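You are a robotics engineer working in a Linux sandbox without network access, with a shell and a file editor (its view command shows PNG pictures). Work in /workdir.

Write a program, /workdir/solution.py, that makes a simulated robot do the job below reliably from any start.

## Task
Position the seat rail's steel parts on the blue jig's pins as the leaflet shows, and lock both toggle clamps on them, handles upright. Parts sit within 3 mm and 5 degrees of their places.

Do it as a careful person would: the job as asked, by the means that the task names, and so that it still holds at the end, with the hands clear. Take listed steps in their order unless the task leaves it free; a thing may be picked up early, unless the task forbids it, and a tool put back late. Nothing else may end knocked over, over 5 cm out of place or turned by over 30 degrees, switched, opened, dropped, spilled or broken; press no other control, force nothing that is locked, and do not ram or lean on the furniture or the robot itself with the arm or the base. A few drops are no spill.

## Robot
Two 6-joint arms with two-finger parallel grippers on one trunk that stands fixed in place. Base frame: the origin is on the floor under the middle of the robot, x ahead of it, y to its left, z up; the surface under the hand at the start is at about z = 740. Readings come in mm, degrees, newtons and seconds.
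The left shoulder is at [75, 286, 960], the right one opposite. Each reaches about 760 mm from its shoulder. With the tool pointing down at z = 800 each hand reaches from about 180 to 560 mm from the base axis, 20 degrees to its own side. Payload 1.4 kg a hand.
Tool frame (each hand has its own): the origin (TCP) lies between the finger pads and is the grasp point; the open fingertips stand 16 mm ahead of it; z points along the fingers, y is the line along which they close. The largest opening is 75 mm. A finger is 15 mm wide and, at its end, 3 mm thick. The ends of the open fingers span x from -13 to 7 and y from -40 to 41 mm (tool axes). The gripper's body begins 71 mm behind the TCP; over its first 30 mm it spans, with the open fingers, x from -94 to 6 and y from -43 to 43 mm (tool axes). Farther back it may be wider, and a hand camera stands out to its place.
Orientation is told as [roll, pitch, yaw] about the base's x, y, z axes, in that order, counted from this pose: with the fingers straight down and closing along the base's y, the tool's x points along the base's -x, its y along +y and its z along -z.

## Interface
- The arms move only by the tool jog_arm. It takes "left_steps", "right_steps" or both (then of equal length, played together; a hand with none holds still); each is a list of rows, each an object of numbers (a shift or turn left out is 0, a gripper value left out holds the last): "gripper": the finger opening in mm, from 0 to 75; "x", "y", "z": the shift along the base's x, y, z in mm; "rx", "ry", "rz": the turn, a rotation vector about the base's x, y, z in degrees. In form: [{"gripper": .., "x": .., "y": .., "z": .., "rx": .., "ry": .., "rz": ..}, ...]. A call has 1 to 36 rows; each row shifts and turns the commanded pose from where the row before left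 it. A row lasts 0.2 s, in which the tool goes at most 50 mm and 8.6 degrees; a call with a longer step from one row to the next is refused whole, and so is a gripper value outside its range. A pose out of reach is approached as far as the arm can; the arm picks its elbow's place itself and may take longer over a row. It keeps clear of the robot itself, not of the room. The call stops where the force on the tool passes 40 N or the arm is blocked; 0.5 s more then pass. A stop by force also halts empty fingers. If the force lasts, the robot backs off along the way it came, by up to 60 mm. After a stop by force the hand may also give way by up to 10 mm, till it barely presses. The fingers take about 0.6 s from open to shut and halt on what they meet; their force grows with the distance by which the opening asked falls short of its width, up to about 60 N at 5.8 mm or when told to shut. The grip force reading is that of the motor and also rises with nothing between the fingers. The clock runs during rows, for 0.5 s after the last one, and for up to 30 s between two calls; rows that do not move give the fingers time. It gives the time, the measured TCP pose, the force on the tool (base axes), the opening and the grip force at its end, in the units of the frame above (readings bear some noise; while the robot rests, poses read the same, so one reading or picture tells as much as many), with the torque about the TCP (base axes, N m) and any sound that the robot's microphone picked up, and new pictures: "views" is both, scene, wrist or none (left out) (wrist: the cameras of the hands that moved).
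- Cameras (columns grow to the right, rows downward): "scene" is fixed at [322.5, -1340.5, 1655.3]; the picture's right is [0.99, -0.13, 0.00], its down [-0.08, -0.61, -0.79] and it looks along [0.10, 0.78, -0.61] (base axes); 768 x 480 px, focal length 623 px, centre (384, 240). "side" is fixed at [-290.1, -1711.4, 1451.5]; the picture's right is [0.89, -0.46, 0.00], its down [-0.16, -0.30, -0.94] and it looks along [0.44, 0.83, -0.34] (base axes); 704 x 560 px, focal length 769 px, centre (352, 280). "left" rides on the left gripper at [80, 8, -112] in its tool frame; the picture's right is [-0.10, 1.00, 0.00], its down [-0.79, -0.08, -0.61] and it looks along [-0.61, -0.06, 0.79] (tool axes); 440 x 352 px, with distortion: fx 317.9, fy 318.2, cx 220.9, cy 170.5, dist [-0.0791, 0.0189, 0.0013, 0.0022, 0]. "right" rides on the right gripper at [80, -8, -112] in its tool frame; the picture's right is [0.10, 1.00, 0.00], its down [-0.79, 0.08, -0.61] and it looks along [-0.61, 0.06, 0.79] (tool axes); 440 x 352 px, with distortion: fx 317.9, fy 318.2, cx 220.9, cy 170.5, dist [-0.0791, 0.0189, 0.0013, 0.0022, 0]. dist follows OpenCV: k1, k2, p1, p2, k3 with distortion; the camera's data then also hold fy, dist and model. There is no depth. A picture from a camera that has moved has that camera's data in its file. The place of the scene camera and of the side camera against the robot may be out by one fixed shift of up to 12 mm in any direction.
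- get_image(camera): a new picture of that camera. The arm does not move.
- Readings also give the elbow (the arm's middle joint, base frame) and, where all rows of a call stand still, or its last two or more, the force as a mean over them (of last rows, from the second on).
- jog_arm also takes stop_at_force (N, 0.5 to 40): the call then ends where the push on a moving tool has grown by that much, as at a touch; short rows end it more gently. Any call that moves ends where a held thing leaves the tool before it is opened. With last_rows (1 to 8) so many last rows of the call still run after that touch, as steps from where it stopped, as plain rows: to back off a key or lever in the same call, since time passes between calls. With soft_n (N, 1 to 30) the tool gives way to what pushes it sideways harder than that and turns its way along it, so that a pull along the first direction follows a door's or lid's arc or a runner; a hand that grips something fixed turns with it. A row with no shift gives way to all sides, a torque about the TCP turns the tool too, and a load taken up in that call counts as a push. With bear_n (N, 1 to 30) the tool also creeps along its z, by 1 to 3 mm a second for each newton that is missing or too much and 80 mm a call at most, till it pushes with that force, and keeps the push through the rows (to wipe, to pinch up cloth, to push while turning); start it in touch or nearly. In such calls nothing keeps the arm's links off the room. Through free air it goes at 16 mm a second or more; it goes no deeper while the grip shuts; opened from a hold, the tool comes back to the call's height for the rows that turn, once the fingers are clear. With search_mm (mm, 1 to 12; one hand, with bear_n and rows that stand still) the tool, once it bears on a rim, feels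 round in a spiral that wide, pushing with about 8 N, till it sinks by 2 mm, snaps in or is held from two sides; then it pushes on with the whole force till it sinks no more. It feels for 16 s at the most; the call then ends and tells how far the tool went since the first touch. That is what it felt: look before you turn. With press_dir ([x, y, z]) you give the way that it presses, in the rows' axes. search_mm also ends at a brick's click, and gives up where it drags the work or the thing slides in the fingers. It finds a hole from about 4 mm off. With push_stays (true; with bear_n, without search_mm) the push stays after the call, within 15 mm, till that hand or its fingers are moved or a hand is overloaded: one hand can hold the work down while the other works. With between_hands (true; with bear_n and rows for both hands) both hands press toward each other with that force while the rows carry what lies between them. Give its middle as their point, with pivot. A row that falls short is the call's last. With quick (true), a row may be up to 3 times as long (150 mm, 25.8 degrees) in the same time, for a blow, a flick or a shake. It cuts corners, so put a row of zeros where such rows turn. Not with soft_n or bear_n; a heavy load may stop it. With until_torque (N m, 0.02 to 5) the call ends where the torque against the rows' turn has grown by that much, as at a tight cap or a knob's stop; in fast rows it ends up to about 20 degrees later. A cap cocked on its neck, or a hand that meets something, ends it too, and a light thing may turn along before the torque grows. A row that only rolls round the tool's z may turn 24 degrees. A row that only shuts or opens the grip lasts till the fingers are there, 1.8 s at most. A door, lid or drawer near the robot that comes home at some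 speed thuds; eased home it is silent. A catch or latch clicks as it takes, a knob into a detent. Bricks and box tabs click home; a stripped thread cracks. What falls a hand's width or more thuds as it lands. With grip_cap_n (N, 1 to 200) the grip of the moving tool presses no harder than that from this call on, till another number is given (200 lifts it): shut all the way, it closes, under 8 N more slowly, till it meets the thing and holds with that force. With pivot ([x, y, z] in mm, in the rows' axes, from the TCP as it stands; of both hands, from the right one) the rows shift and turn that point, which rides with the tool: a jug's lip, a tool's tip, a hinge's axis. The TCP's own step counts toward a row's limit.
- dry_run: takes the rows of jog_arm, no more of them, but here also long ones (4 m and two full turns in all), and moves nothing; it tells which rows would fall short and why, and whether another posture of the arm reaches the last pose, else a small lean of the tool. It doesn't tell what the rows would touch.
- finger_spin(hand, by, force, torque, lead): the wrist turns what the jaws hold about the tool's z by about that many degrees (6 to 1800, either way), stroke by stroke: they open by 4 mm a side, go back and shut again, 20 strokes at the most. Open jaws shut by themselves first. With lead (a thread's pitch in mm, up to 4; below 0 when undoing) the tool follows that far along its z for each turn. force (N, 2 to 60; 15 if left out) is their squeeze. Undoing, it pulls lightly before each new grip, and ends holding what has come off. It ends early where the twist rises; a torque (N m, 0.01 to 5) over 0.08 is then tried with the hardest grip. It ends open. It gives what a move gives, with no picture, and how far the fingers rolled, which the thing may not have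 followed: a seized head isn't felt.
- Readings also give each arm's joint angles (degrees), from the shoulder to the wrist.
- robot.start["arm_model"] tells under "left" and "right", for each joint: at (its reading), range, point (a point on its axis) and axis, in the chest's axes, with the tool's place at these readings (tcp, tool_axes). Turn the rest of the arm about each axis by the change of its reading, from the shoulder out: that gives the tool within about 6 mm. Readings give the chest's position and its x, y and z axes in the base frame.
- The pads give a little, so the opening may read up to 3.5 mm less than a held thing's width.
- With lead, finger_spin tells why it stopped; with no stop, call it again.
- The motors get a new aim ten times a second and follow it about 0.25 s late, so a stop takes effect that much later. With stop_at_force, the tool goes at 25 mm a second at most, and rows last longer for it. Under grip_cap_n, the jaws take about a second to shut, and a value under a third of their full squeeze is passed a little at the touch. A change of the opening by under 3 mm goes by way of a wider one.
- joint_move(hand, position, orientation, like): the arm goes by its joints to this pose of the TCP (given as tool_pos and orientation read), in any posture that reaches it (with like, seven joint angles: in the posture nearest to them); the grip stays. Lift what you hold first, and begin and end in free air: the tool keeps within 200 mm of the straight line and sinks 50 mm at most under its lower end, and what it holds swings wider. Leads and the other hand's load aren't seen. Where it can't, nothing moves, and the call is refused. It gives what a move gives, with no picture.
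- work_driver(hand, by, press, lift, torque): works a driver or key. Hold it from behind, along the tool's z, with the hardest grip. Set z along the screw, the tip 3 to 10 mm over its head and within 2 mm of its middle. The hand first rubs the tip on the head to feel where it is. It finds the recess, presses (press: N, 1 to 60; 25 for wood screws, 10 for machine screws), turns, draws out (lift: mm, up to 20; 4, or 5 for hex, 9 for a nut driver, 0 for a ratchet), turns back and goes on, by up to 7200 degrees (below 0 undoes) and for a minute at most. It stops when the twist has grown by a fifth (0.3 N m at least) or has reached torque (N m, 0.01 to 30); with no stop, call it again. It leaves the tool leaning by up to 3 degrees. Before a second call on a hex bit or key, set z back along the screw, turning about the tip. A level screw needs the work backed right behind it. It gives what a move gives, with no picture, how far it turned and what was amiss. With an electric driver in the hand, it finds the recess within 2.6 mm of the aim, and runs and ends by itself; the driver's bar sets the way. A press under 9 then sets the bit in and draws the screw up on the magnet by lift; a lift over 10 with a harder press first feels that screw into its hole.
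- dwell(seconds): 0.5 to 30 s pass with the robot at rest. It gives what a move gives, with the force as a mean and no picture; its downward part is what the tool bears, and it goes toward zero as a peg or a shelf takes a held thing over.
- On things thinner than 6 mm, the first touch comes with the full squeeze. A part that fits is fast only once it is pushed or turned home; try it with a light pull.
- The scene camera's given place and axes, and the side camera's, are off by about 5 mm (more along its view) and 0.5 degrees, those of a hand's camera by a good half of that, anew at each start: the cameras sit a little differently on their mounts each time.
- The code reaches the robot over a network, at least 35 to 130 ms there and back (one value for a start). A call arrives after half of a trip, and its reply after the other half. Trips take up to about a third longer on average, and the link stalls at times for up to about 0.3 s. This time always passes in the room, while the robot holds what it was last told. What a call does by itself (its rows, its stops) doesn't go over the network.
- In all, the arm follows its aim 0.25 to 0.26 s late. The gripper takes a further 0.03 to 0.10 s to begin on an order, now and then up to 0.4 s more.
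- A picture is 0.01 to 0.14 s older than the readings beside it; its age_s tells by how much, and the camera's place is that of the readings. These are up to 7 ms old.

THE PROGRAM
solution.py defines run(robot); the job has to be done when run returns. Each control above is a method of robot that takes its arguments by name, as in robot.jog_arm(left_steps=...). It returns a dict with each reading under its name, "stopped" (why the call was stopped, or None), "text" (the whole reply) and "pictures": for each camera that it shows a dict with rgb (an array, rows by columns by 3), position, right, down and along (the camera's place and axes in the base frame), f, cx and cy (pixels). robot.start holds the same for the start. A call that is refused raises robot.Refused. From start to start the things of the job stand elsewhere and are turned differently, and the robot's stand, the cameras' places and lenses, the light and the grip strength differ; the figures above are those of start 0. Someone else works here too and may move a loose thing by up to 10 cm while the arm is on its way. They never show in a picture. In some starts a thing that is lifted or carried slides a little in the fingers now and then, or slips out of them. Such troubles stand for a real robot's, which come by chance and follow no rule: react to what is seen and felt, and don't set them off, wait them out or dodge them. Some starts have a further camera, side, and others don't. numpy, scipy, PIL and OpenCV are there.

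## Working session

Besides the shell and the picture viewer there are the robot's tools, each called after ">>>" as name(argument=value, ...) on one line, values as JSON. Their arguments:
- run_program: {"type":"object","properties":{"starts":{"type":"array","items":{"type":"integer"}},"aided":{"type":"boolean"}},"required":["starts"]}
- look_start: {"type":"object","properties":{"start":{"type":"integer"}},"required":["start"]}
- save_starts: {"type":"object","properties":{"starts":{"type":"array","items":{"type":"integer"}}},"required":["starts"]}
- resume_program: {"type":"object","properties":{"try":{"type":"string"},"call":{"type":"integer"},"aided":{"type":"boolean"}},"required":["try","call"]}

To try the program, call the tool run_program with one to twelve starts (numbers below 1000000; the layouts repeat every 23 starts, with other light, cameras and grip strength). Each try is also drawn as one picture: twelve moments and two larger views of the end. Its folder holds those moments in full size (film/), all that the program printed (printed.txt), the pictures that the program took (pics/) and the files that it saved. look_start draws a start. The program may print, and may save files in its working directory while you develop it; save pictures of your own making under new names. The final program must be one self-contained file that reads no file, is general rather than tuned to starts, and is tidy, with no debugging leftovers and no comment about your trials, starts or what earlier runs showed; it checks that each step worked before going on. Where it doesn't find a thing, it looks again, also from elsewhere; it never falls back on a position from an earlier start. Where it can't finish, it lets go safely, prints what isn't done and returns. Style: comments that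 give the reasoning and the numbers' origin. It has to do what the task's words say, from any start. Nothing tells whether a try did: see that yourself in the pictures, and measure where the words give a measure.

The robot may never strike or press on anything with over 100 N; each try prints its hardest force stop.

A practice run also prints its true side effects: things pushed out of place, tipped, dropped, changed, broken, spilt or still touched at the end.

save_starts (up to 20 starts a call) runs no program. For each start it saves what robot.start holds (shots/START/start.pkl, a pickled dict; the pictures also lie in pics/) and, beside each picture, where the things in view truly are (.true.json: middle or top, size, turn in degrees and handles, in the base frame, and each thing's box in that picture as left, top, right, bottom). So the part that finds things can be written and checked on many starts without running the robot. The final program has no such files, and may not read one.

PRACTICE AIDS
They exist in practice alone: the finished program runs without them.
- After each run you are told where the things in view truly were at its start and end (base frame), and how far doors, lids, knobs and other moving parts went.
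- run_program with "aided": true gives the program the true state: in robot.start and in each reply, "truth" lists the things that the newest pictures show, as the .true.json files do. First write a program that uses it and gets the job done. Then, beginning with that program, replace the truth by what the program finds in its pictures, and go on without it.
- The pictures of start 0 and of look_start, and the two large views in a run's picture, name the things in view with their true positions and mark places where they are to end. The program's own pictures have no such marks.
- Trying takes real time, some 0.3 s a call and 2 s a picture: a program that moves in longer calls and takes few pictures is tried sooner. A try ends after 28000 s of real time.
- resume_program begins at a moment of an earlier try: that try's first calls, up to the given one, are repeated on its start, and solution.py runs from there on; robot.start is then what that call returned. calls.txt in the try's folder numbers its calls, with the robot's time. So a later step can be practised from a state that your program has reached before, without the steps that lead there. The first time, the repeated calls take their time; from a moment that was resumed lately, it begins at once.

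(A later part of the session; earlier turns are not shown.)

```bash
cd /workdir; cat src/p4*.py src/p5*.py
```

```text
# ---------------------------------------------------------------------------- vision

class View:
    """One picture: its lens, its edges and colours, and a mask of what the robot hides."""

    def __init__(self, camera, picture):
        self.camera, self.rgb = camera, picture["rgb"]
        self.focal = np.array([picture["f"], picture.get("fy", picture["f"])])
        self.centre = np.array([picture["cx"], picture["cy"]])
        self.dist = np.array(picture.get("dist", np.zeros(5)), float)
        self.size = np.array(self.rgb.shape[1::-1])
        self.mask = np.zeros(self.rgb.shape[:2], np.uint8)
        # In logarithms, brightness, greenness and redness don't depend on exposure or colour cast.
        smooth = cv2.GaussianBlur(self.rgb.astype(np.float32), (0, 0), 0.6)
        r, g, b = cv2.split(np.log(smooth + 3 + 0.2 * float(np.median(smooth))))
        self.tones = cv2.merge([(r + g + b) / 3, 2 * g - r - b, 1.2 * (r - b)])
        self.edge_maps = {}

    def project(self, points):
        """Pixels for points in the camera's frame."""
        depth, (k1, k2, p1, p2, _) = np.maximum(points[..., 2], 5.0), self.dist
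        x, y = points[..., 0] / depth, points[..., 1] / depth
        r2 = np.minimum(x * x + y * y, 2.0)
        scale = 1 + r2 * (k1 + k2 * r2) + 2 * (p2 * x + p1 * y)
        return np.stack([(x * scale + p2 * r2) * self.focal[0] + self.centre[0], (y * scale + p1 * r2) * self.focal[1] + self.centre[1]], -1)

    def rays(self, pixels):
        K = np.array([[self.focal[0], 0, self.centre[0]], [0, self.focal[1], self.centre[1]], [0, 0, 1]])
        x = cv2.undistortPoints(np.array(pixels, float).reshape(-1, 1, 2), K, self.dist).reshape(-1, 2)
        return np.c_[x, np.ones(len(x))]

    def sample(self, image, pixels):
        """An image's values at pixels; 0 outside it."""
        x, y = (np.floor(pixels[..., i] + 0.5).astype(int) for i in (0, 1))
        return image.take(y * self.size[0] + x, mode="clip") * ((x >= 0) & (x < self.size[0]) & (y >= 0) & (y < self.size[1]))

    def shows(self, points):
        """Whether points in the camera's frame fall on the free part of the picture."""
        return (self.sample(self.mask == 0, self.project(points))) & (points[..., 2] > 20)

    def outline(self, body, T, margin):
        """The pixels that a body at T covers, widened by a margin."""
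        image = np.zeros_like(self.mask)
        for V in body.solids:
            V = carry(T, V)
            # Points between the corners cut the solid off in front of the lens and follow its distortion.
            V = np.vstack([V + (np.roll(V, k, 0) - V) * t for k in (1, 2, 4) for t in np.linspace(0, 1, 9)])
            pixels = np.clip(self.project(V[V[:, 2] > 20]), -5000, 5000)
            if len(pixels) > 2:
                cv2.fillConvexPoly(image, cv2.convexHull(np.rint(pixels).astype(np.int32)), 1)
        return cv2.dilate(image, np.ones((2 * margin + 1,) * 2, np.uint8))

    def cover(self, cloud):
        """Mask balls in the camera's frame."""
        cloud = cloud[cloud[:, 2] > cloud[:, 3] + 20]
        for (u, v), radius in zip(self.project(cloud[:, :3]), self.focal[0] * (cloud[:, 3] + 8) / cloud[:, 2]):
            cv2.circle(self.mask, (int(u), int(v)), int(radius), 1, -1)

    def colours(self, table):
        """Maps (0 to 1) of the things' colours, told apart from the greener half of these pixels of the table."""
        tones = self.tones[tuple(np.rint(table).astype(int).clip(0, self.size - 1).T[::-1])]
        light, green, red = cv2.split(self.tones - np.median(tones[tones[:, 1] >= np.median(tones[:, 1])], axis=0))
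        # Each threshold lies between the values measured on the table and on the thing.
        grey, yellow, dark = ((v / width).clip(0, 1) for v, width in ((-green - 0.12, 0.06), (red - 0.35, 0.15), (-light - 0.2, 0.2)))
        return {"steel": grey * (1 - yellow), "dark": np.maximum(grey, 0.6 * dark) * (1 - yellow), "yellow": yellow,
                "blue": grey * ((-red - 0.07) / 0.05).clip(0, 1), "white": grey * ((light - 0.3) / 0.1).clip(0, 1),
                "bare": (1 - grey) * (1 - yellow)}

    def edge_support(self, pixels, normals, blur):
        """How much of an edge across each normal lies near each pixel, less what is usual around it."""
        if blur not in self.edge_maps:
            gx, gy = (cv2.Sobel(self.tones, cv2.CV_32F, *order) / 8 for order in ((1, 0), (0, 1)))
            xx, xy, yy = (sum(cv2.split(product)) for product in (gx * gx, gx * gy, gy * gy))
            steep = [np.sqrt(np.abs(math.cos(a) ** 2 * xx + math.sin(2 * a) * xy + math.sin(a) ** 2 * yy))
                     for a in np.arange(12) * np.pi / 12]
            maps = []
            for k in range(12):
                edge = np.maximum(steep[k] - 1.5 * steep[k - 6] - 0.005, 0) * (self.mask == 0)
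                edge = cv2.GaussianBlur(edge / (edge + 0.04), (0, 0), blur)
                maps.append(np.pad((edge - 0.7 * cv2.blur(edge, (21, 21))) * (self.mask == 0), 1))
            self.edge_maps[blur] = np.array(maps)
        k = np.rint(np.arctan2(normals[..., 1], normals[..., 0]) * 12 / np.pi).astype(int) % 12
        x, y = (np.clip(pixels[..., i] + 1.5, 0, self.size[i] + 1).astype(int) for i in (0, 1))
        return self.edge_maps[blur][k, y, x]

    def nearest_edges(self, pixels, normals, reach):
        """The distance along each normal to the best edge within reach, and its clearness (0 to 1)."""
        steps = np.arange(-reach - 1, reach + 1.1, 0.5)
        line = pixels[:, None] + steps[:, None] * normals[:, None]
        beside = normals[:, None, ::-1] * (1.2, -1.2)
        tones = sum(cv2.remap(self.tones, (line + s * beside).astype(np.float32), None, cv2.INTER_CUBIC,
                              borderMode=cv2.BORDER_REPLICATE) for s in (-1, 0, 1))
        slope = np.linalg.norm(tones[:, 2:] - tones[:, :-2], axis=2) / 3 * self.sample(self.mask == 0, line[:, 1:-1])
        before, at, after, steps = slope[:, :-2], slope[:, 1:-1], slope[:, 2:], steps[2:-2]
        peak = (at >= before) & (at > after) & (before > 0) & (after > 0) & (at > 0.012)
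        merit = peak * at / (at + 0.06) * np.exp(-0.5 * (steps / (0.8 * reach)) ** 2)
        best = np.arange(len(merit)), merit.argmax(1)
        before, at, after = before[best], at[best], after[best]
        offset = steps[best[1]] + 0.25 * (before - after) / np.minimum(before - 2 * at + after, -1e-6)
        return offset * peak[best], at ** 2 / (at ** 2 + 0.04 ** 2) * peak[best]


class Trace:
    """The samples of a thing's wire that a view shows when the thing is at T in the camera's frame."""

    def __init__(self, view, kind, T, blockers=()):
        wire, points = kind.wire, carry(T, kind.wire.points)
        to_eye = unit(inv(T)[:3, 3] - wire.points)
        a, b = (to_eye * wire.n1).sum(1), (to_eye * wire.n2).sum(1)
        facing = np.where(wire.sort == Wire.ROUND, a * b < 0, np.maximum(a, b) > 0.03)
        k = np.flatnonzero(facing & view.shows(points))
        span = wire.span[k] * np.linalg.norm(view.project(points[k] + wire.ways[k] @ T[:3, :3].T) - view.project(points[k]), axis=1)
        thin = max(1, int(2.5 / span.mean())) if len(k) else 1
        k, span = k[::thin], span[::thin] * thin
        self.share = thin * len(k) / max(facing.sum(), 1)  # how much of it isn't hidden by other things
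        for body, S in [(kind.body, T), *blockers]:
            if len(k):
                clear = ~body.hides(inv(S)[:3, 3], carry(inv(S) @ T, wire.probes[k]))
                k, span, self.share = k[clear], span[clear], self.share * (1 if S is T else clear.mean())
        self.view, self.points, self.ways = view, wire.points[k], wire.ways[k]
        # An outline or a hole counts fully for each 4 pixels; a fold is rounded and often faint.
        self.weight = np.minimum(span / 4, 1) * np.where((a * b < 0)[k] | (wire.sort[k] == Wire.DRAWN), 1.0, 0.35)

    def at(self, T):
        """Pixels, edge normals, and how the pixels move with a twist of the thing."""
        P = carry(T, self.points)
        pixels = self.view.project(P)
        normals = unit(self.view.project(P + 0.1 * self.ways @ T[:3, :3].T) - pixels)[:, ::-1] * (-1, 1)
        G = np.concatenate([np.broadcast_to(np.eye(2), (len(P), 2, 2)), -P[:, :2, None] / P[:, 2:, None]], axis=2)
        G = (G * self.view.focal[:, None] / P[:, 2:, None]) @ T[:3, :3]
        return pixels, normals, np.concatenate([G, np.radians(np.cross(self.points[:, None], G))], axis=2)


class Fit:
    """A wire drawn onto the picture's edges, from a start pose and against a prior (pose, covariance)."""

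    def __init__(self, view, kind, start, prior, covariance, blockers=()):
        self.pose, self.score, self.quality, self.surprise, self.share, self.good = start, 0.0, 0.0, 0.0, 0.0, False
        stiffness = np.linalg.inv(covariance)
        for reaches in ((4, 3, 3), (2, 2, 1.5)):
            trace = Trace(view, kind, self.pose, blockers)
            if trace.weight.sum() < 4:
                return
            for reach in reaches:
                pixels, normals, motion = trace.at(self.pose)
                offset, clearness = view.nearest_edges(pixels, normals, reach)
                J = np.einsum("ni,nij->nj", normals, motion)
                # An edge is placed to half a pixel; ones far off the wire belong to something else.
                weight = trace.weight * clearness / (1 + (offset / (0.3 * reach)) ** 2) ** 2 / 0.5 ** 2
                self.information = J.T @ (J * weight[:, None])
                pull = J.T @ (weight * offset) - stiffness @ untwist(inv(prior) @ self.pose)
                self.pose = self.pose @ twist(np.linalg.solve(self.information + stiffness, pull))
        error = untwist(inv(prior) @ self.pose)
        self.surprise, self.share = error @ stiffness @ error, trace.share
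        self.score = trace.weight @ (clearness * np.exp(-0.5 * (offset / 0.7) ** 2))
        self.quality = self.score / trace.weight.sum()
        # True fits have edges along 55 to 85 % of the wire, false ones along less than 45 %.
        self.good = self.quality > 0.45 and self.surprise < 40


def match(view, kind, T, covariance, blockers=()):
    """The best fit of a thing within the uncertainty of its pose T in the camera; None if it is out of view."""
    trace = Trace(view, kind, T, blockers)
    if trace.weight.sum() < 6:
        return None
    few = slice(None, None, len(trace.weight) // 250 + 1)
    pixels, normals, motion, weight = (v[few] for v in (*trace.at(T), trace.weight))
    # Search along the independent ways in which the uncertainty moves the wire in the picture.
    root = np.linalg.cholesky(covariance)
    squares, ways = np.linalg.eigh(np.einsum("nij,nik->jk", motion @ root, motion @ root) / len(pixels))
    spread, ways = np.sqrt(np.maximum(squares, 1e-9)), root @ ways
    moves = (motion @ ways).reshape(-1, 6).T.astype(np.float32)
    tries = RANDOM.normal(0, 1.2, (int(np.clip(6 * np.prod(np.maximum(2 * spread, 1)), 40, 6000)), 6)) * (spread > 0.7)
    tries[0] = 0
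    for blur, stride in ((2.0, 3.0), (2.0, 2.0), (1.0, 1.2), (1.0, 0.7)):
        moved = pixels.astype(np.float32) + (tries.astype(np.float32) @ moves).reshape(len(tries), -1, 2)
        merit = view.edge_support(moved, normals, blur) @ weight / weight.sum() - 0.002 * (tries ** 2).sum(1)
        leaders, tries = [], tries[np.argsort(-merit)[:300]]
        while len(tries) and len(leaders) < 10:
            leaders.append(tries[0])
            tries = tries[np.linalg.norm((tries - tries[0]) * spread, axis=1) > 3]
        tries = np.repeat(leaders, 40, axis=0) + RANDOM.normal(0, 1, (40 * len(leaders), 6)) * np.minimum(stride / spread, 0.5)
        tries[::40] = leaders
    starts = [T @ twist(ways @ z) for z in leaders[:2]] + ([T] if spread.max() < 6 else [])
    return max((Fit(view, kind, start, T, covariance, blockers) for start in starts), key=lambda fit: fit.score - 0.3 * fit.surprise)


def propose(view, C, kind, marked, bare):
    """Poses on the table where a kind covers its colour and has bare table round it. C is the camera's pose."""
    _, blobs = cv2.connectedComponents((marked > 0.5).astype(np.uint8))
    rows, columns = np.nonzero(blobs)
    if len(rows) < 10:
        return []
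    size = np.bincount(blobs.ravel())[blobs[rows, columns]]
    chance = np.where(size < 8, 1e-9, size ** -0.6)  # a small blob gets its share of the seeds too
    rays = view.rays(np.c_[columns, rows][RANDOM.choice(len(rows), 2000, p=chance / chance.sum())]) @ C[:3, :3].T
    middle = kind.marks.mean(0) * (1, 1, 0)
    spots = C[:3, 3] + rays * (TABLE_Z + kind.marks[:, 2].mean() - C[2, 3]) / np.minimum(rays[:, 2:], -0.05)
    tries, points = np.c_[spots[:, :2], RANDOM.uniform(0, 360, len(spots))], np.vstack([kind.marks, kind.fringe]) - middle
    flat, period, reach = points[:, 0] + 1j * points[:, 1], 360 / len(kind.turns), kind.body.radius
    for stride in (1.0, 0.5, 0.25, 0.12):
        laid = (tries[:, :1] + 1j * tries[:, 1:2]) + flat * np.exp(1j * np.radians(tries[:, 2:]))
        pixels = view.project(carry(inv(C), np.stack([laid.real, laid.imag, np.broadcast_to(points[:, 2] + TABLE_Z, laid.shape)], 2)))
        merit = view.sample(marked, pixels[:, :len(kind.marks)]).mean(1) * view.sample(bare, pixels[:, len(kind.marks):]).mean(1)
        leaders = []
        while len(leaders) < 16 and merit.max() > 0.1:
            best = tries[merit.argmax()]
            leaders.append((best, merit.max()))
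            turn = np.abs((tries[:, 2] - best[2] + period / 2) % period - period / 2)
            merit[(np.linalg.norm(tries[:, :2] - best[:2], axis=1) < 0.5 * reach) & (turn < 30)] = 0
        if not leaders:
            return []
        noise = RANDOM.normal(0, stride, (40 * len(leaders), 3)) * (0.15 * reach, 0.15 * reach, 12)
        noise[::40] = 0
        tries = np.repeat([best for best, _ in leaders], 40, axis=0) + noise
    return [lying(*best) @ shift(*-middle) for best, merit in leaders if merit > max(0.3, 0.65 * leaders[0][1])]


class Fingers:
    """The outlines of the fingers that the hand camera sees, as a thing to be fitted."""

    body = Body([box(0, 1, 0, 1, -300, -299)])  # the outlines are never hidden

    def __init__(self, hand, gap):
        tip = [(6.7, 2.4, 15), (6.4, 4.25, 6), (6.2, 6.0, -3), (6.0, 7.55, -10)]
        curves = []
        for side, flank, far in ((-1, (12.0, 17.3, 21.85), (-49.7, 2.2, -30)), (1, (12.25, 17.7, 22.15), (-51.8, 3.1, -30))):
            lines = [tip + [(6.26 + 0.028 * z, y, z) for y, z in zip(flank, (-20, -32, -42))],
                     [(6.7, 0.8, 16.2), (6.7, 1.8, 16.2)], [(-7.75, -0.44, 15), far]]
            if side < 0:  # this finger carries the rack
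                lines += [[(7, -8, -61.75), (7, -27, -61.75)], [(7, -32.5, -61), (7, -32.5, -69)]]
            else:
                lines += [[(-1, 23.5, -60.3), (-25, 23.5, -60.3)]]
            curves += [((np.array(line) + (0, gap / 2, 0)) * (1, side * SIDE[hand], 1), np.array([1.0, 0, 0])) for line in lines]
        self.wire = Wire(self.body, curves, 1.2)


# ---------------------------------------------------------------------------- belief

class Thing:
    """A thing of the job. Its pose is that of its parent (the room, a hand or the jig), then
    its pivot, then an uncertain twist, then the rest."""

    def __init__(self, kind):
        self.kind, self.parent, self.pivot, self.rest = kind, None, np.eye(4), np.eye(4)
        self.known = False  # found, and not missed since
        self.sightings = 0  # plain views of it since it was found
        self.grip = None  # how it was last taken
        self.fit = None  # its good fit in the newest picture, if there was one


class Belief:
    """A Kalman filter over the errors of the arms and cameras and the poses of the things."""

    # An arm's errors: the zeros of its joints, their yield to gravity, and a twist each at the
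    # shoulder and the tool. Usual values (for the right arm) and spreads are from calibrating
    # both arms on the jig; the spreads have room to spare.
    ARM_USUAL = np.r_[[0.0] * 6, 0.4, 0.15, 0.6, -0.55, 0, -0.3, -3.4, -0.12, -1.14, 0, 0.5, 0.5, -2.3, 0.14, -0.25, 0.3]
    ARM_SPREAD = np.r_[1, 1, 1, 3, 3, 3, [0.3] * 4, 10, 4, 3, 0.25, 0.25, 0.05, [1.0] * 3, [0.2] * 3]
    BACKLASH = 0.08  # of joint 1, which no weight holds to one side
    # What this model leaves; it is a new error after some 25 degrees of travel.
    DRIFT, DRIFT_TRAVEL = np.array([0.6, 0.6, 0.6, 0.15, 0.15, 0.15]), 25.0
    HAND_CAMERA = np.array([2.5, 2.5, 3.0, 0.3, 0.3, 0.3])
    ROOM_CAMERA = np.array([9.0, 9.0, 10.0, 0.5, 0.5, 0.5])

    def __init__(self, joints):
        self.x, self.P, self.slots = np.zeros(0), np.zeros((0, 0)), {}
        self.q, self.mounts, self.play = dict(joints), dict(MOUNT), dict.fromkeys(HANDS, 0.0)
        for hand in HANDS:
            self.renew((hand, "arm"), self.ARM_SPREAD)
            self.renew((hand, "drift"), self.DRIFT)
            self.renew((hand, "camera"), self.HAND_CAMERA)

    def renew(self, key, sigmas):
        """Forget all about one block of unknowns."""
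        if key not in self.slots:
            self.slots[key] = np.arange(len(sigmas)) + len(self.x)
            self.x, self.P = np.pad(self.x, (0, len(sigmas))), np.pad(self.P, (0, len(sigmas)))
        k = self.slots[key]
        self.x[k], self.P[k], self.P[:, k] = 0, 0, 0
        self.P[k, k] = np.square(sigmas)

    def loosen(self, key, sigmas):
        self.P[self.slots[key], self.slots[key]] += np.square(sigmas)

    def put(self, thing, T, sigmas, parent=None, pivot=None):
        """Begin anew with a thing at T in its parent's frame."""
        thing.parent, thing.pivot, thing.known = parent, T if pivot is None else pivot, True
        thing.rest = inv(thing.pivot) @ T
        self.renew(thing, sigmas)

    def add_camera(self, camera, picture):
        U, _, Vt = np.linalg.svd(np.c_[picture["right"], picture["down"], picture["along"]])
        self.mounts[camera] = pose(U @ Vt, picture["position"])
        self.renew((camera, "camera"), self.ROOM_CAMERA)

    def moved(self, hand, q):
        k, kept = self.slots[hand, "drift"], math.exp(-np.linalg.norm(q - self.q[hand]) / self.DRIFT_TRAVEL)
        self.play[hand] = np.clip(self.play[hand] + q[0] - self.q[hand][0], -self.BACKLASH, self.BACKLASH)
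        self.q[hand] = q
        self.x[k] *= kept
        self.P[k] *= kept
        self.P[:, k] *= kept
        self.loosen((hand, "drift"), self.DRIFT * math.sqrt(1 - kept ** 2))

    def tool(self, hand, q=None):
        """Where the fingers truly are when the motors read q."""
        q, e = self.q[hand] if q is None else q, self.ARM_USUAL + self.x[self.slots[hand, "arm"]]
        upper, fore, wrist, tilt = np.sin(np.radians([q[1], q[1] + q[2] - FOREARM_BEND, q[1] + q[2] + q[3], q[4] - 90]))
        levers = np.array([upper + 0.6 * fore + 0.2 * wrist - 1.2, fore + 0.4 * wrist - 1, wrist - 0.2, tilt])  # of its weight
        true = q + e[:6] + np.concatenate([[-self.play[hand]], e[6:10] * levers, [0]])
        s = SIDE[hand]
        mirror, shoulder = np.array([1, s, 1, s, 1, s]), shift(60, -300 * s, 960)
        return (shoulder @ twist(e[10:16] * mirror) @ inv(shoulder) @ forward(hand, true)
                @ twist(e[16:] * mirror + self.x[self.slots[hand, "drift"]]))

    def joints(self, hand, T):
        """What the motors have to read for the fingers to be at T truly."""
        wanted = inverse(hand, T)
        q = wanted - self.x[self.slots[hand, "arm"][:6]]
        for _ in range(2 if leeway(q) > -8 else 0):
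            q = q + wanted - inverse(hand, self.tool(hand, q))
        return q

    def camera(self, name):
        mount = self.mounts[name] @ twist(self.x[self.slots[name, "camera"]])
        return self.tool(name) @ mount if name in HANDS else mount

    def place(self, thing):
        """The pose in the room of a thing, or of a hand by its name."""
        if thing is None or thing in HANDS:
            return np.eye(4) if thing is None else self.tool(thing)
        return self.place(thing.parent) @ thing.pivot @ twist(self.x[self.slots[thing]]) @ thing.rest

    def unknowns(self, thing):
        if thing is None or thing in HANDS:
            return [] if thing is None else [(thing, "arm"), (thing, "drift")]
        return [thing] + self.unknowns(thing.parent)

    def seen_from(self, camera, thing):
        """A thing's pose in a camera's frame, and how it twists with each unknown."""
        ends = [set(self.unknowns(camera if camera in HANDS else None)), set(self.unknowns(thing))]
        T, J = inv(self.camera(camera)) @ self.place(thing), np.zeros((6, len(self.x)))
        for key in (ends[0] ^ ends[1]) | {(camera, "camera")}:
            for i in self.slots[key]:
                self.x[i] += 0.01
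                J[:, i] = untwist(inv(self.camera(camera) @ T) @ self.place(thing)) / 0.01
                self.x[i] -= 0.01
        return T, J

    def sight(self, view, thing, kind, blockers=(), doubt=None):
        """Fit a thing about where it is believed to be, or within a further doubt; None if it is out of view."""
        T, J = self.seen_from(view.camera, thing)
        # A fit is never better than the wire model: 0.2 mm across the view, 0.3 % of the distance along it.
        line = T[:3, :3].T @ carry(T, kind.wire.points.mean(0))
        floor = np.diag([0.2] * 3 + [0.1] * 3) ** 2
        floor[:3, :3] += np.outer(line, line) * 0.003 ** 2
        extra = 0 if doubt is None else J[:, self.slots[thing]] * np.square(doubt) @ J[:, self.slots[thing]].T
        fit = match(view, kind, T, J @ self.P @ J.T + floor + extra, blockers)
        if fit is not None:
            fit.floor, fit.doubt = floor, doubt
        return fit

    def learn(self, camera, thing, fit):
        """The filter's update from a fit."""
        if fit.doubt is not None:
            self.loosen(thing, fit.doubt)
        T, J = self.seen_from(camera, thing)
        S, error = J @ self.P @ J.T + fit.floor, untwist(inv(T) @ fit.pose)
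        gain = self.P @ J.T @ np.linalg.inv(S)
        self.x += gain @ error
        if np.abs(error[3:]).max() > 1:  # so large a step isn't linear; make up for it
            aim = fit.pose @ twist(-fit.floor @ np.linalg.solve(S, error))
            T, J = self.seen_from(camera, thing)
            S = J @ self.P @ J.T + fit.floor
            gain = self.P @ J.T @ np.linalg.inv(S)
            self.x += gain @ untwist(inv(T) @ aim)
        self.P -= gain @ (S - np.linalg.inv(np.linalg.inv(S) + fit.information)) @ gain.T
        self.P = (self.P + self.P.T) / 2
```

```bash
cd /workdir; cat src/p6*.py src/p7*.py
```

```text
# ---------------------------------------------------------------------------- motion

class Setback(Exception):
    """A step didn't work out; it may when tried again."""


class Arm:
    """Drives one arm by its joints, in the angles that its motors read."""

    # A moving joint trails its command by this much (measured by creeping to and fro).
    FRICTION = np.array([0.33, 1.0, 0.7, 0.75, 0.65, 0.55])
    STIFFNESS = np.array([80, 80, 80, 10, 10, 10])  # N m per radian, from how far the joints yield to a part's weight

    def __init__(self, robot, hand):
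        self.robot, self.hand = robot, hand
        self.q = read_joints(robot.start, hand)
        self.aim = self.q.copy()  # the command, which the rows add to
        self.gap = robot.start[hand + "_finger_gap"]
        self.sag, self.friction = np.zeros(6), self.FRICTION.copy()
        self.load = None  # the weight in the fingers, and its centre in the tool frame
        self.on_move = lambda hand, q: None

    def bias(self, q):
        """What a command needs on top of q to hold the arm there, with its load."""
        if self.load is None:
            return self.sag
        weight, centre = self.load
        heights = np.array([carry(forward(self.hand, q + step), centre)[2] for step in np.eye(7, 6) * np.degrees(0.01)])
        torques = weight * (heights[:6] - heights[6]) / 0.01 / 1000
        return self.sag + np.degrees(torques / self.STIFFNESS)

    def play(self, aims, gap=None):
        """Send joint commands as rows, cut to the longest step that a row may take."""
        rows, q = [], self.aim
        for aim in aims:
            step = untwist(inv(forward(self.hand, q)) @ forward(self.hand, aim))
            pieces = int(max(np.linalg.norm(step[:3]) / 46, np.linalg.norm(step[3:]) / 8)) + 1
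            poses = [forward(self.hand, q + (aim - q) * i / pieces) for i in range(pieces + 1)]
            for A, B in zip(poses, poses[1:]):
                values = np.r_[B[:3, 3] - A[:3, 3], untwist(B @ inv(A))[3:]]
                rows.append(dict(zip(("x", "y", "z", "rx", "ry", "rz"), map(float, values))))
            q = aim
        if gap is not None:
            rows[0]["gripper"] = float(np.clip(gap, 0, 75))
        self.aim = q
        for first in range(0, len(rows), 36):
            reply = self.robot.jog_arm(**{self.hand + "_steps": rows[first:first + 36]})
            self.q, self.gap = read_joints(reply, self.hand), reply[self.hand + "_finger_gap"]
            if reply["stopped"] or "out of reach" in reply["text"]:
                self.aim = self.q.copy()  # the robot has dropped the rest of the command
                break
        self.on_move(self.hand, self.q)
        if reply["stopped"]:
            raise Setback(reply["stopped"])
        return reply

    def glide(self, path, speed=1.0, gap=None):
        """Go through joint waypoints, easing in and out of each leg and leading each joint by its friction."""
        aims, q = [], self.q
        for goal in path:
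            poses = [forward(self.hand, q + (goal - q) * i / 4) for i in range(5)]
            steps = np.array([untwist(inv(A) @ B) for A, B in zip(poses, poses[1:])])
            # Full speed is 36 mm or 6.5 degrees a row; faster, the soft arm swings past its goal.
            length = 4 * max(np.linalg.norm(steps[:, :3], axis=1).max() / 36, np.linalg.norm(steps[:, 3:], axis=1).max() / 6.5) / speed
            count = math.ceil(length + min(3.0, 2.5 * math.sqrt(length)))
            pace = np.minimum(np.minimum(np.arange(count), np.arange(count)[::-1]) + 1, 4)
            lead = self.friction * np.clip((goal - q) / 0.3, -1, 1)
            leg = [at + self.bias(at) + lead for at in q + np.outer(np.cumsum(pace) / pace.sum(), goal - q)]
            if aims and len(aims) + len(leg) > 32:
                self.play(aims, gap)
                aims = []
            aims, q = aims + leg, goal
        self.play(aims + [aims[-1], aims[-1], q + self.bias(q)], gap)

    def nudge(self, goal, learn=True):
        """A small move. The command goes past the goal by the friction and returns to it, so no force is left."""
        error = goal - self.q
        way = np.sign(error) * (np.abs(error) > 0.1)  # a smaller step would be lost in the joints' jitter
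        rest = np.where(way, goal, self.q) + self.bias(goal)
        self.play([rest + way * self.friction] * 2 + [rest])
        if learn:
            missed = np.clip(goal - self.q, -1.5, 1.5) * np.abs(way)
            self.sag += 0.4 * missed
            self.friction = np.clip(self.friction + 0.2 * missed * way, 0.6 * self.FRICTION, 2 * self.FRICTION)

    def grip(self, gap):
        """Move the fingers with the arm slack, leaving any load to what it rests on."""
        self.load = None
        self.play([self.q + self.sag] * 3, gap)


# ------------------------------------------------------------------------------ room

class Room:
    """The things of the job: finds them, keeps track of them and tells how near an arm comes to them."""

    # The table in front of the robot's shelf, as far as the arms could reach.
    CELLS = np.array([(x, y, TABLE_Z) for x in range(170, 840, 20) for y in range(-760, 761, 20)])
    ZONE = Body([box(160, 850, -770, 770, TABLE_Z, TABLE_Z + 40)])
    NEAR = 500.0  # a hand's camera tells the small parts apart up to this distance
    SLID = np.array([4, 1.5, 4, 4, 8, 4])  # how far a part may slide in the fingers between two looks

    def __init__(self, robot, arms):
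        self.robot, self.arms = robot, arms
        self.belief = Belief({hand: arm.q for hand, arm in arms.items()})
        self.jig, self.leaflet, self.clamps = Thing(JIG), Thing(LEAFLET), [Thing(CLAMP), Thing(CLAMP)]
        self.parts = [Thing(kind) for kind, places in STEPS for _ in places]
        self.unseen = np.ones(len(self.CELLS))  # how likely each cell is to hold a missing thing
        self.table = np.zeros((34, 77), bool)  # the cells that have been seen to be bare table
        self.jig_views = dict.fromkeys(HANDS, 0)
        self.lenses = {hand: View(hand, robot.start["pictures"][hand]) for hand in HANDS}  # for planning views
        for view in self.lenses.values():
            self.mask_hand(view)

    def place(self, thing):
        return self.belief.place(thing)

    def angle(self, clamp, axle):
        """How far a clamp's handle is from upright."""
        up = (inv(self.place(self.jig) @ axle) @ self.place(clamp))[:3, 2]
        return math.degrees(math.atan2(up[1], up[2]))

    def missing(self):
        return [thing for thing in [self.jig, self.leaflet] + self.parts if not thing.known]

    def held(self, hand):
        return next((part for part in self.parts if part.known and part.parent == hand), None)

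    def lose(self, thing):
        """A thing isn't where it was. It was moved by 100 mm at most, or fell not much farther."""
        distance = np.linalg.norm(self.CELLS[:, :2] - self.place(thing)[:2, 3], axis=1)
        self.unseen = (self.unseen if self.missing() else 0) + 0.02 + np.exp(-0.5 * (distance / 90) ** 2)
        thing.known, thing.parent, thing.sightings = False, None, 0

    def solids(self, skip=()):
        """Each known obstacle's body and pose."""
        things = [self.jig, self.leaflet] + self.clamps + self.parts
        feet = [(CLAMP_FOOT, self.place(self.jig) @ axle) for axle in CLAMP_AXLES if self.jig.known]
        return [(thing.kind.body, self.place(thing)) for thing in things if thing.known and thing not in skip] + feet

    def arm_cloud(self, hand):
        cloud = hand_balls(self.arms[hand].gap)
        return np.vstack([balls(carry(self.belief.tool(hand), cloud[:, :3]), cloud[:, 3]), link_balls(hand, self.arms[hand].q)])

    def look(self, camera, doubts={}):
        """Take a picture and learn from it all that it shows. doubts: how far some things may be off."""
        picture = self.robot.get_image(camera=camera)["pictures"][camera]
        if camera not in self.belief.mounts:
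            self.belief.add_camera(camera, picture)
        view = View(camera, picture)
        self.mask_robot(view)
        # The jig comes first: it tells the most about where the camera is.
        things = [self.jig] + self.parts + self.clamps + [self.leaflet]
        for thing in things:
            thing.fit = None
            if thing.known:
                self.track(view, thing, doubts.get(thing))
        if self.missing():
            self.search(view)
        if camera in HANDS and self.jig.fit:
            self.jig_views[camera] += self.jig.fit.share > 0.3
        return view

    def mask_hand(self, view):
        hand, belief, gap = view.camera, self.belief, self.arms[view.camera].gap
        if gap > 60 and not self.held(hand):  # the open fingers tell how the camera sits on the hand
            fit = belief.sight(view, hand, Fingers(hand, gap))
            if fit and fit.quality > 0.5:
                belief.learn(hand, hand, fit)
        rack = box(-30, 8, -gap / 2 - 27, 33 - gap / 2, -70, -58) * (1, SIDE[hand], 1)
        gripper = Body([V for solid in FINGER for V in finger_pair(solid, gap)] + [rack, box(-94, 3, -60, 60, -101, -66)])
        view.mask |= view.outline(gripper, inv(belief.camera(hand)) @ belief.tool(hand), 3)
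        view.mask[300:] = 1  # the gripper's body

    def mask_robot(self, view):
        camera, belief = view.camera, self.belief
        if camera in HANDS:
            self.mask_hand(view)
        C = inv(belief.camera(camera))
        view.mask |= view.outline(SHELF, C, 4)
        for hand in HANDS:
            cloud = link_balls(hand, belief.q[hand])[:12] if hand == camera else self.arm_cloud(hand)
            view.cover(balls(carry(C, cloud[:, :3]), cloud[:, 3]))
        view.edge_maps = {}

    def blockers(self, camera, thing):
        """The other bodies that may stand between a camera and a thing, in the camera's frame."""
        C = inv(self.belief.camera(camera))
        aim, found = carry(C @ self.place(thing), thing.kind.body.middle), []
        for body, T in self.solids(skip=[thing]):
            middle = carry(C @ T, body.middle)
            nearest = aim * np.clip(middle @ aim / (aim @ aim), 0, 1)
            if np.linalg.norm(middle - nearest) < body.radius + thing.kind.body.radius:
                found.append((body, C @ T))
        return found

    def track(self, view, thing, doubt):
        """Fit a known thing. A loose one that should be in plain view and isn't is lost."""
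        belief, kind = self.belief, thing.kind
        points = carry(inv(belief.camera(view.camera)) @ self.place(thing), kind.skin)
        shown, distance = view.shows(points).mean(), np.linalg.norm(points.mean(0))
        if shown == 0 or (kind.body.radius * view.focal[0] / distance < 7):  # too small to be fitted
            return
        blockers = self.blockers(view.camera, thing)
        fit = belief.sight(view, thing, kind, blockers)
        loose = thing in self.parts and thing.parent is None
        if doubt is None and (loose or thing.parent == view.camera):
            doubt = kind.spread if loose else self.SLID
        if doubt is not None:
            other = belief.sight(view, thing, kind, blockers, doubt)
            if other and other.good and not (fit and fit.good and other.score < 1.1 * fit.score + 2):
                fit = other
        plain = bool(fit) and fit.share > 0.6 and distance < self.NEAR
        if fit and fit.good:
            belief.learn(view.camera, thing, fit)
            thing.fit, thing.sightings = fit, thing.sightings + plain
        elif loose and plain:
            self.lose(thing)

    def search(self, view):
        """Look for the missing things in what is left of a picture."""
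        belief, camera = self.belief, view.camera
        cells = carry(inv(belief.camera(camera)), self.CELLS)
        if view.shows(cells).sum() < 20:
            return
        colours = view.colours(view.project(cells[view.shows(cells)]))
        # Big things first, so that their holes and corners aren't taken for small ones.
        for kinds in ([JIG], [LEAFLET], [CHANNEL, PANEL], [SEAT, BELT, BULKHEAD], [NUT]):
            if kinds[0].body.radius < 100 and not (camera in HANDS and self.jig.known):
                break  # the room's camera is too far off to tell the small parts apart
            missing = {thing.kind: thing for thing in self.missing() if thing.kind in kinds}
            hidden = self.hidden(view) if missing else None
            finds = [find for thing in missing.values() for find in self.candidates(view, thing, colours, hidden)]
            taken = []
            for _, kind, T in sorted(finds, key=lambda find: -find[0]):
                thing = next((thing for thing in self.missing() if thing.kind is kind), None)
                if thing and all(kind.body.distance(carry(inv(T), spots)).min() > 0 for spots in taken):
                    belief.put(thing, T, kind.spread)
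                    self.track(view, thing, None)
                    thing.known = thing.fit is not None
                taken.append(carry(T, kind.skin))
            if kinds == [JIG] and missing and self.jig.known:
                for clamp, axle in zip(self.clamps, CLAMP_AXLES):
                    belief.put(clamp, axle @ pose(rx(-CLAMP_OPEN)), [0.3, 0.3, 0.3, 2, 0.2, 0.2], parent=self.jig)
        self.rule_out(view, colours)

    def rule_out(self, view, colours):
        """Bare table holds no missing thing. A small spot on it that is too far off to be told is worth a visit."""
        cells, hidden = carry(inv(self.belief.camera(view.camera)), self.CELLS), self.hidden(view)
        pixels, distance, shown = view.project(cells), np.linalg.norm(cells, axis=1), view.shows(cells)
        _, blobs, stats, _ = cv2.connectedComponentsWithStats(((colours["bare"] < 0.5) & ~hidden).astype(np.uint8))
        size = np.sqrt(stats[blobs, cv2.CC_STAT_AREA]) * (blobs > 0) * np.median(distance[shown]) / view.focal[0]
        spot, patch = (view.sample(cv2.dilate(area.astype(np.uint8), np.ones((11, 11), np.uint8)), pixels) > 0
                       for area in ((size > 10) & (size < 80), size >= 80))
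        self.unseen *= np.select([~shown, spot & (distance > self.NEAR), spot | patch, view.sample(hidden, pixels)], [1, 8, 0.3, 0.7], 0.1)
        self.unseen = self.unseen.clip(1e-4, 30)
        self.table |= (shown & ~(spot | patch | view.sample(hidden, pixels))).reshape(self.table.shape)

    def hidden(self, view):
        """The pixels that the robot and the known things take up."""
        C = inv(self.belief.camera(view.camera))
        return view.mask + sum(view.outline(body, C @ T, 2) for body, T in self.solids()) > 0

    def candidates(self, view, thing, colours, hidden):
        """Places in a picture where both the edges and the colours are those of a thing: (score, kind, pose)."""
        belief, camera, kind = self.belief, view.camera, thing.kind
        C = belief.camera(camera)
        zone = view.outline(self.ZONE, inv(C), 0) if kind is not LEAFLET else 1
        marked, bare = np.where(hidden, 0.3, colours[kind.colour] * zone), np.where(hidden, 0.6, colours["bare"])
        finds = []
        for T in propose(view, C, kind, marked, bare):
            if (kind.body.radius < 100 and apart(T, C) > 1.1 * self.NEAR) or (kind is LEAFLET and T[:2, 0] @ T[:2, 3] < 0):
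                continue  # too far to be told apart, or a leaflet that faces away from the robot
            belief.put(thing, T, kind.spread)
            fit = belief.sight(view, thing, kind, self.blockers(camera, thing))
            if fit and fit.good and kind is JIG:  # only its label tells its two ends apart
                belief.put(thing, C @ fit.pose @ pose(rz(180)), kind.spread)
                fit = max(fit, belief.sight(view, thing, kind) or fit, key=lambda fit: fit.score)
            thing.known = False
            if fit and fit.quality > 0.55 and fit.share > (0.7 if thing in self.parts else 0.4):
                inside, around = (view.project(carry(fit.pose, spots)) for spots in (kind.marks, kind.fringe))
                if view.sample(marked, inside).mean() * view.sample(bare, around).mean() > 0.25:
                    found = C @ fit.pose
                    finds.append((fit.score * fit.quality, kind, lying(*found[:2, 3], math.degrees(math.atan2(found[1, 0], found[0, 0])))))
        return finds
```

```bash
cd /workdir; cat src/p8*.py
```

```text
# -------------------------------------------------------------------------- planning

class Grip:
    """One way to hold a part: the tool's pose in the part's frame, as it holds and as it comes, and the jaws' openings."""

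    def __init__(self, tool, width, cost=0.0, askew=None):
        self.pose, self.width, self.cost = tool, width, cost
        self.coming = tool if askew is None else askew @ tool
        # To come, to hold and to leave. A width below 0 means that the jaws spread to hold.
        self.wide = abs(width + 14) if askew is None else 60
        self.shut, self.free = 0 if width > 0 else 75, abs(width + 7)


def grips_for(kind):
    """Each pinch from both sides, at each pitch about its closing axis that keeps the hand off the part."""
    grips = []
    for (spot, turn, width, most), turned, flip, pitch in itertools.product(kind.pinches, kind.turns, (0, 180), (*range(-30, 41, 10), 46)):
        R = rz(turn + flip) @ ry(-pitch) @ DOWN
        tip = np.add(spot, (0, 0, HALF_TIP * abs(math.sin(math.radians(pitch)))))  # its lower corner stays as high
        # Pitched fingers hold a long part at a corner only, about which its weight can swing it.
        cost = (pitch / (12 if kind.body.radius > 100 else 30)) ** 2 + (kind.weight * spot[1] / 70) ** 2 + (turn != kind.pinches[0][1])
        for skew in range(-most, most + 1, 15) if pitch >= 20 else [0]:  # only a far part calls for a skew
            askew = turned @ shift(*spot) @ pose(rz(skew)) @ inv(turned @ shift(*spot)) if skew else None
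            grip = Grip(turned @ pose(R, tip - R @ FINGERTIP), width, cost + abs(skew) / 6, askew)
            if not any(np.allclose(grip.coming, other.coming, atol=0.01) for other in grips) and all(
                    (kind.body.distance(carry(tool, cloud[:, :3])) - cloud[:, 3]).min() > 0.5
                    for tool, cloud in ((grip.pose, hand_balls(grip.free)), (grip.coming, hand_balls(grip.wide)))):
                grips.append(grip)
    return grips


GRIPS = {kind: grips_for(kind) for kind, _ in STEPS}


class Place:
    """Where a part is to go: on the jig, with its pins' tips standing that far through it, or on the table."""

    def __init__(self, T, jig=None, through=0.0):
        self.pose, self.jig, self.through = T, jig, through


class Space:
    """The obstacles for one arm. For plans, the other arm is taken to be parked, as it will be."""

    FAR = 60.0  # no distance beyond this matters
    LEVERS = np.radians([600, 600, 480, 280, 220, 150])  # mm that a degree of each joint moves the hand at most
    RAISED = np.array([10.0, 90.0, 65.0, 90.0])  # joints 2 to 5 with the hand high over the table and drawn in
    PARKED = np.array([-25.0, -9.0, 98.0, 86.0, 90.0, 0.0])  # beside the shoulder, the fingertips 280 mm over the table

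    def __init__(self, room, hand, skip=(), plan=True):
        self.belief, self.hand = room.belief, hand
        solids = room.solids(skip=[room.held(hand), *skip]) + [(SHELF, np.eye(4))]
        if not room.jig.known:  # stay over anything as tall as the clamps
            solids.append((Body([box(160, 900, -900, 900, TABLE_Z, TABLE_Z + 190)]), np.eye(4)))
        if not room.leaflet.known:  # and out of the far half of the table
            solids.append((Body([box(520, 900, -900, 900, TABLE_Z, TABLE_Z + 280)]), np.eye(4)))
        self.solids = [(body, inv(T), carry(T, body.middle)) for body, T in solids]
        other = HANDS[hand == HANDS[0]]
        q, rough = self.PARKED if plan else self.belief.q[other], np.vstack([BODY_BALLS[-5:], [(-35, 0, -50, 90)]])
        self.other = np.vstack([balls(carry(self.belief.tool(other, q), rough[:, :3]), rough[:, 3]), link_balls(other, q)])

    def gaps(self, q, cloud):
        """The distances of the hand's cloud, and of the forearm, from each obstacle near them."""
        links, points = link_balls(self.hand, q), carry(self.belief.tool(self.hand, q), cloud[:, :3])
        arms = np.vstack([self.other, links[:12]])
        gaps = [(cdist(points, arms[:, :3]) - arms[:, 3] - cloud[:, 3:]).min(), (points[:, 2] - cloud[:, 3]).min() - TABLE_Z]
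        points, radii = np.vstack([points, links[12:, :3]]), np.concatenate([cloud[:, 3], links[12:, 3]])
        low, high = (points - radii[:, None]).min(0), (points + radii[:, None]).max(0)
        for body, into, middle in self.solids:
            if np.linalg.norm(middle - middle.clip(low, high)) < body.radius + self.FAR:
                local = carry(into, points)
                near = np.linalg.norm(local - local.clip(body.low, body.high), axis=1) - radii < self.FAR
                gaps.append((body.distance(local[near]) - radii[near]).min(initial=self.FAR))
        return np.minimum(gaps, self.FAR)

    def cost(self, poses, cloud, margin=1.0):
        """How awkward it is to have the tool at these poses; infinite out of reach or too near something."""
        joints = []
        for T in poses:
            joints.append(self.belief.joints(self.hand, T))
            if leeway(joints[-1]) < 1:
                return math.inf
        worst = 0.0
        for q in joints:
            gaps = self.gaps(q, cloud)
            if gaps.min() < margin:
                return math.inf
            worst = max(worst, 4 * np.exp(-gaps / 4).sum() + 3 * math.exp(-leeway(q) / 5))
        return worst

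    def route(self, goal, cloud, margin):
        """A short chain of joint waypoints that keeps a margin, or as much of it as its ends have."""
        start, tool = self.belief.q[self.hand], lambda q: self.belief.tool(self.hand, q)
        ends = [(tool(q), self.gaps(q, cloud).min()) for q in (start, goal)]
        nodes = [start, goal]
        for near, far in ((start, goal), (goal, start)):
            # Waypoints straight above each end, beside it, and ones that are also drawn in and partly turned.
            steps = [(0, 0, 35), (0, 0, 80), (0, 0, 130)] + [rz(angle) @ (90, 0, 15) for angle in range(0, 360, 45)]
            nodes += [inverse(self.hand, shift(*step) @ forward(self.hand, near)).clip(JOINT_MIN, JOINT_MAX) for step in steps]
            for up, drawn, rolled, swung in RANDOM.random((20, 4)) ** (1, 1.5, 2, 3):
                q = inverse(self.hand, shift(z=180 * up) @ forward(self.hand, near))
                q[1:5] += (self.RAISED - q[1:5]) * drawn
                q[[0, 5]] += (far - q)[[0, 5]] * (swung, rolled)
                nodes.append(q.clip(JOINT_MIN, JOINT_MAX))

        def spare(q):
            T = tool(q)
            return self.gaps(q, cloud).min() - min(margin, *(gap - 2 + 0.2 * apart(T, end) for end, gap in ends))

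        @functools.cache
        def clear(i, j):
            length, done = np.abs(nodes[j] - nodes[i]) @ self.LEVERS, 0.0
            while done < length and (room := spare(nodes[i] + (nodes[j] - nodes[i]) * done / length)) >= 0:
                done += max(room, 10)
            return done >= length

        # Legs are tested only when the shortest chain needs them. Each costs 80 mm extra, for its halt.
        nodes = np.array(nodes[:2] + [q for q in nodes[2:] if spare(q) > 0])
        lengths = 80 + cdist(nodes * self.LEVERS, nodes * self.LEVERS)
        for _ in range(150):
            onward, chain = dijkstra(lengths, indices=1, return_predecessors=True)[1], [0]
            if onward[0] < 0:
                break
            while chain[-1] != 1:
                chain.append(onward[chain[-1]])
            blocked = next((leg for leg in sorted(map(sorted, zip(chain, chain[1:]))) if not clear(*leg)), None)
            if blocked is None:
                return list(nodes[chain[1:]])
            lengths[blocked, blocked[::-1]] = 0
        return None


class Planner:
    """Chooses grips, places to set a part down on the way, and places to look from."""

    DETOUR = 6.0  # setting a part down and taking it anew is worth it only to avoid a very tight or stretched move

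    def __init__(self, room):
        self.room, self.belief = room, room.belief

    def pose_of(self, place):
        return self.room.place(place.jig) @ place.pose

    def rise(self, T):
        """How far a part at T is lifted straight up: clear of the pins' tips on the jig, else clear of its neighbours."""
        local = inv(self.room.place(self.room.jig)) @ T
        on_jig = np.all(np.abs(local[:2, 3]) < JIG.body.high[:2])
        return max(35.0, LONG_TIP + 18 - local[2, 3]) if on_jig else 35.0

    def stance(self, space, T, grip, taking):
        """The cost of taking or leaving a part at T with a grip, with the way straight up from there."""
        tool = T @ (grip.coming if taking else grip.pose)
        if leeway(inverse(space.hand, tool)) < -8:
            return math.inf
        return space.cost([shift(z=z) @ tool for z in np.linspace(0, self.rise(T), 5)], hand_balls(grip.wide if taking else grip.free))

    def move(self, part, places):
        """The best next move of a part toward one of these places: (cost, hand, grip, place)."""
        room, kind, here = self.room, part.kind, self.room.place(part)
        spaces = {hand: Space(room, hand, skip=[part]) for hand in HANDS}
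        if part.parent in HANDS:
            starts = [(0.0, part.parent, Grip(inv(here) @ self.belief.tool(part.parent), part.grip.width))]
        else:
            starts = self.ranked((grip.cost + self.stance(spaces[hand], here, grip, True), hand, grip) for hand in HANDS for grip in GRIPS[kind])
        # All grips come in each of the part's symmetric turns, so one turn of a place will do for a part that lies free.
        goals = [Place(place.pose @ turn, place.jig, place.through) for place in places for turn in (kind.turns if part.parent in HANDS else kind.turns[:1])]
        options = self.ranked((cost + self.stance(spaces[hand], self.pose_of(goal), grip, False), hand, grip, goal)
                              for cost, hand, grip in starts for goal in goals)[:1]
        if starts and not (options and options[0][0] < self.DETOUR + starts[0][0]):
            ends = self.ranked((grip.cost + self.stance(spaces[hand], self.pose_of(goal), grip, False), hand, grip)
                               for hand in HANDS for grip in GRIPS[kind] if grip.coming is grip.pose for goal in places)
            if ends and not (options and options[0][0] < self.DETOUR + starts[0][0] + ends[0][0]):
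                options += self.detours(part, spaces, starts[:30], ends[:30])
        return next(iter(self.ranked(options)), None)

    def detours(self, part, spaces, starts, ends):
        """Moves to a spot on the table from which another grip gets the part to its place."""
        here, options = self.room.place(part), []

        def within_reach(spot, grips):
            leeways = [leeway(inverse(hand, spot @ grip.pose)) for _, hand, grip in grips]
            return self.ranked((cost + 6 * math.exp(-spare / 8), cost, hand, grip) for spare, (cost, hand, grip) in zip(leeways, grips) if spare > 0)[:3]

        pairs = [(spot, within_reach(spot, starts), within_reach(spot, ends)) for spot in itertools.islice(self.free_spots(part), 600)]
        for _, spot, firsts, seconds in self.ranked((a[0][0] + b[0][0] + apart(spot, here) / 300, spot, a, b) for spot, a, b in pairs if a and b)[:60]:
            second = self.DETOUR + apart(spot, here) / 300 + min(cost + self.stance(spaces[hand], spot, grip, True) for _, cost, hand, grip in seconds)
            options += self.ranked((cost + self.stance(spaces[hand], spot, grip, False) + second, hand, grip, Place(spot)) for _, cost, hand, grip in firsts)[:1]
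            if len(options) > 7:
                break
        return options

    @staticmethod
    def ranked(options):
        return sorted((option for option in options if option[0] < math.inf), key=lambda option: option[0])

    def free_spots(self, part):
        """Poses on the table, 20 mm clear of all else."""
        room, solids = self.room, [(body, inv(T)) for body, T in self.room.solids(skip=[part])]
        # Patches of table that things hid are closed over; then the rim is left out.
        table = cv2.morphologyEx(np.pad(room.table, 6).astype(np.uint8), cv2.MORPH_CLOSE, np.ones((7, 7), np.uint8))
        table = cv2.erode(table, np.ones((3, 3), np.uint8))[6:-6, 6:-6]
        cells = room.CELLS[(table.ravel() > 0) & (room.CELLS[:, 0] > 220) & (room.CELLS[:, 0] < 560) & (np.abs(room.CELLS[:, 1]) < 520)]
        for cell in cells[RANDOM.integers(len(cells), size=6000)] if len(cells) else []:
            spot = lying(*(cell[:2] + RANDOM.uniform(-10, 10, 2)), RANDOM.uniform(0, 360))
            points = carry(spot, part.kind.skin[::3])
            rows, columns = np.rint((points - room.CELLS[0]) / 20).astype(int).T[:2]
            if rows.min() > 1 and table[rows, columns].all() and all(body.distance(carry(into, points)).min() > 20 for body, into in solids):
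                yield spot

    def swing(self, clamp, axle):
        """How to take a clamp's handle and swing it up: (hand, the tool's pose on the axle for each angle of the handle)."""
        now, options = self.room.angle(clamp, axle), []
        at_axle = self.room.place(self.room.jig) @ axle
        spaces, cloud = {hand: Space(self.room, hand, skip=[clamp]) for hand in HANDS}, hand_balls(HANDLE + 14)

        def tool(angle, roll, pitch):
            return pose(rx(-angle)) @ shift(z=HANDLE_AT) @ pose(rz(roll) @ ry(-pitch) @ DOWN) @ shift(3, 0, -6)

        def cost(hand, angle, roll, pitch):
            T = at_axle @ tool(angle, roll, pitch)
            if leeway(inverse(hand, T)) < -8 or (CLAMP.body.distance(carry(tool(0, roll, pitch), cloud[:, :3])) - cloud[:, 3]).min() < 3:
                return math.inf
            return spaces[hand].cost([T @ shift(z=-back) for back in (0, 40)], cloud, 8)

        # The pads let the round handle turn about their closing axis, but not gladly: the less, the better.
        for hand, roll in itertools.product(HANDS, range(0, 360, 15)):
            firsts, lasts = (self.ranked((cost(hand, angle, roll, pitch), pitch) for pitch in range(-100, 101, 10)) for angle in (now, 0))
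            options += [(a + b + ((first - last) / 50) ** 2, hand, roll, first, last) for a, first in firsts for b, last in lasts]
        for _, hand, roll, first, last in self.ranked(options):
            def arc(angle):
                return tool(angle, roll, np.interp(angle, (0, max(now, 1)), (last, first)))

            if spaces[hand].cost([at_axle @ arc(angle) for angle in np.linspace(-5, now, 9)], cloud, 8) < math.inf:
                return hand, arc
        raise Setback("a clamp's handle is out of reach")

    def viewpoints(self, hand, thing, R, distance, margin):
        """Joints that show a thing on the tool's axis, with the tool about that far off and turned about as R."""
        room, space, cloud = self.room, Space(self.room, hand), hand_balls(75)
        here, others = room.place(thing), room.solids(skip=[thing])
        for spread in np.linspace(0, 1.5, 150):
            turned = twist(np.r_[0, 0, 0, RANDOM.normal(0, spread, 3) * (20, 20, 50)])[:3, :3] @ R
            T = pose(turned, carry(here, thing.kind.centre) - turned @ (0, 0, distance + 100 * spread * RANDOM.random()))
            if space.cost([T], cloud, margin) < math.inf:
                C = inv(T @ MOUNT[hand])
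                if Trace(room.lenses[hand], thing.kind, C @ here, [(body, C @ S) for body, S in others]).share > 0.45:
                    yield self.belief.joints(hand, T)

    def lookouts(self, wanted, hands, margin):
        """Poses of either hand, best first, by how much of the wanted cells they show: (hand, joints)."""
        room, options = self.room, []
        for body, T in room.solids(skip=[part for part in room.parts if part.sightings < 2]):
            wanted = wanted * np.where(body.distance(carry(inv(T), room.CELLS + (0, 0, 5))) < 10, 1e-3, 1)
        cells, wanted = room.CELLS[wanted > 0.02 * wanted.max()], wanted[wanted > 0.02 * wanted.max()]
        for hand in hands:
            space, view = Space(room, hand), room.lenses[hand]
            for _ in range(120):
                point = cells[RANDOM.choice(len(cells), p=wanted / wanted.sum())]
                heading = math.degrees(math.atan2(point[1] + 300 * SIDE[hand], point[0] - 60))
                R = rz(heading + RANDOM.uniform(-110, 110)) @ ry(RANDOM.uniform(-35, 35)) @ DOWN
                T = pose(R, point - R @ (MOUNT[hand][:3, 3] + RANDOM.uniform(300, 480) * np.array([-0.4, 0, 0.92])))
                q = self.belief.joints(hand, T)
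                if leeway(q) > 2 and space.gaps(q, hand_balls(75)).min() > margin:
                    C = T @ MOUNT[hand]
                    seen = carry(inv(C), cells)
                    # A cell counts if a part on it would be in view whole, and near enough to be told.
                    shown = np.all([view.shows(seen + step) for step in ((30, 30, 0), (-30, -30, 0), (30, -30, 0), (-30, 30, 0))], axis=0)
                    shown &= np.linalg.norm(seen, axis=1) < room.NEAR - 10
                    for body, into, _ in space.solids:
                        if body.radius > 150 and shown.any():
                            shown[shown] = ~body.hides(carry(into, C[:3, 3]), carry(into, cells[shown] + (0, 0, 5)))
                    effort = np.linalg.norm((q - self.belief.q[hand]) * Space.LEVERS)
                    options.append((wanted @ shown / (1 + effort / 2000), hand, q))
        return [option[1:] for option in sorted(options, key=lambda option: -option[0])]
```

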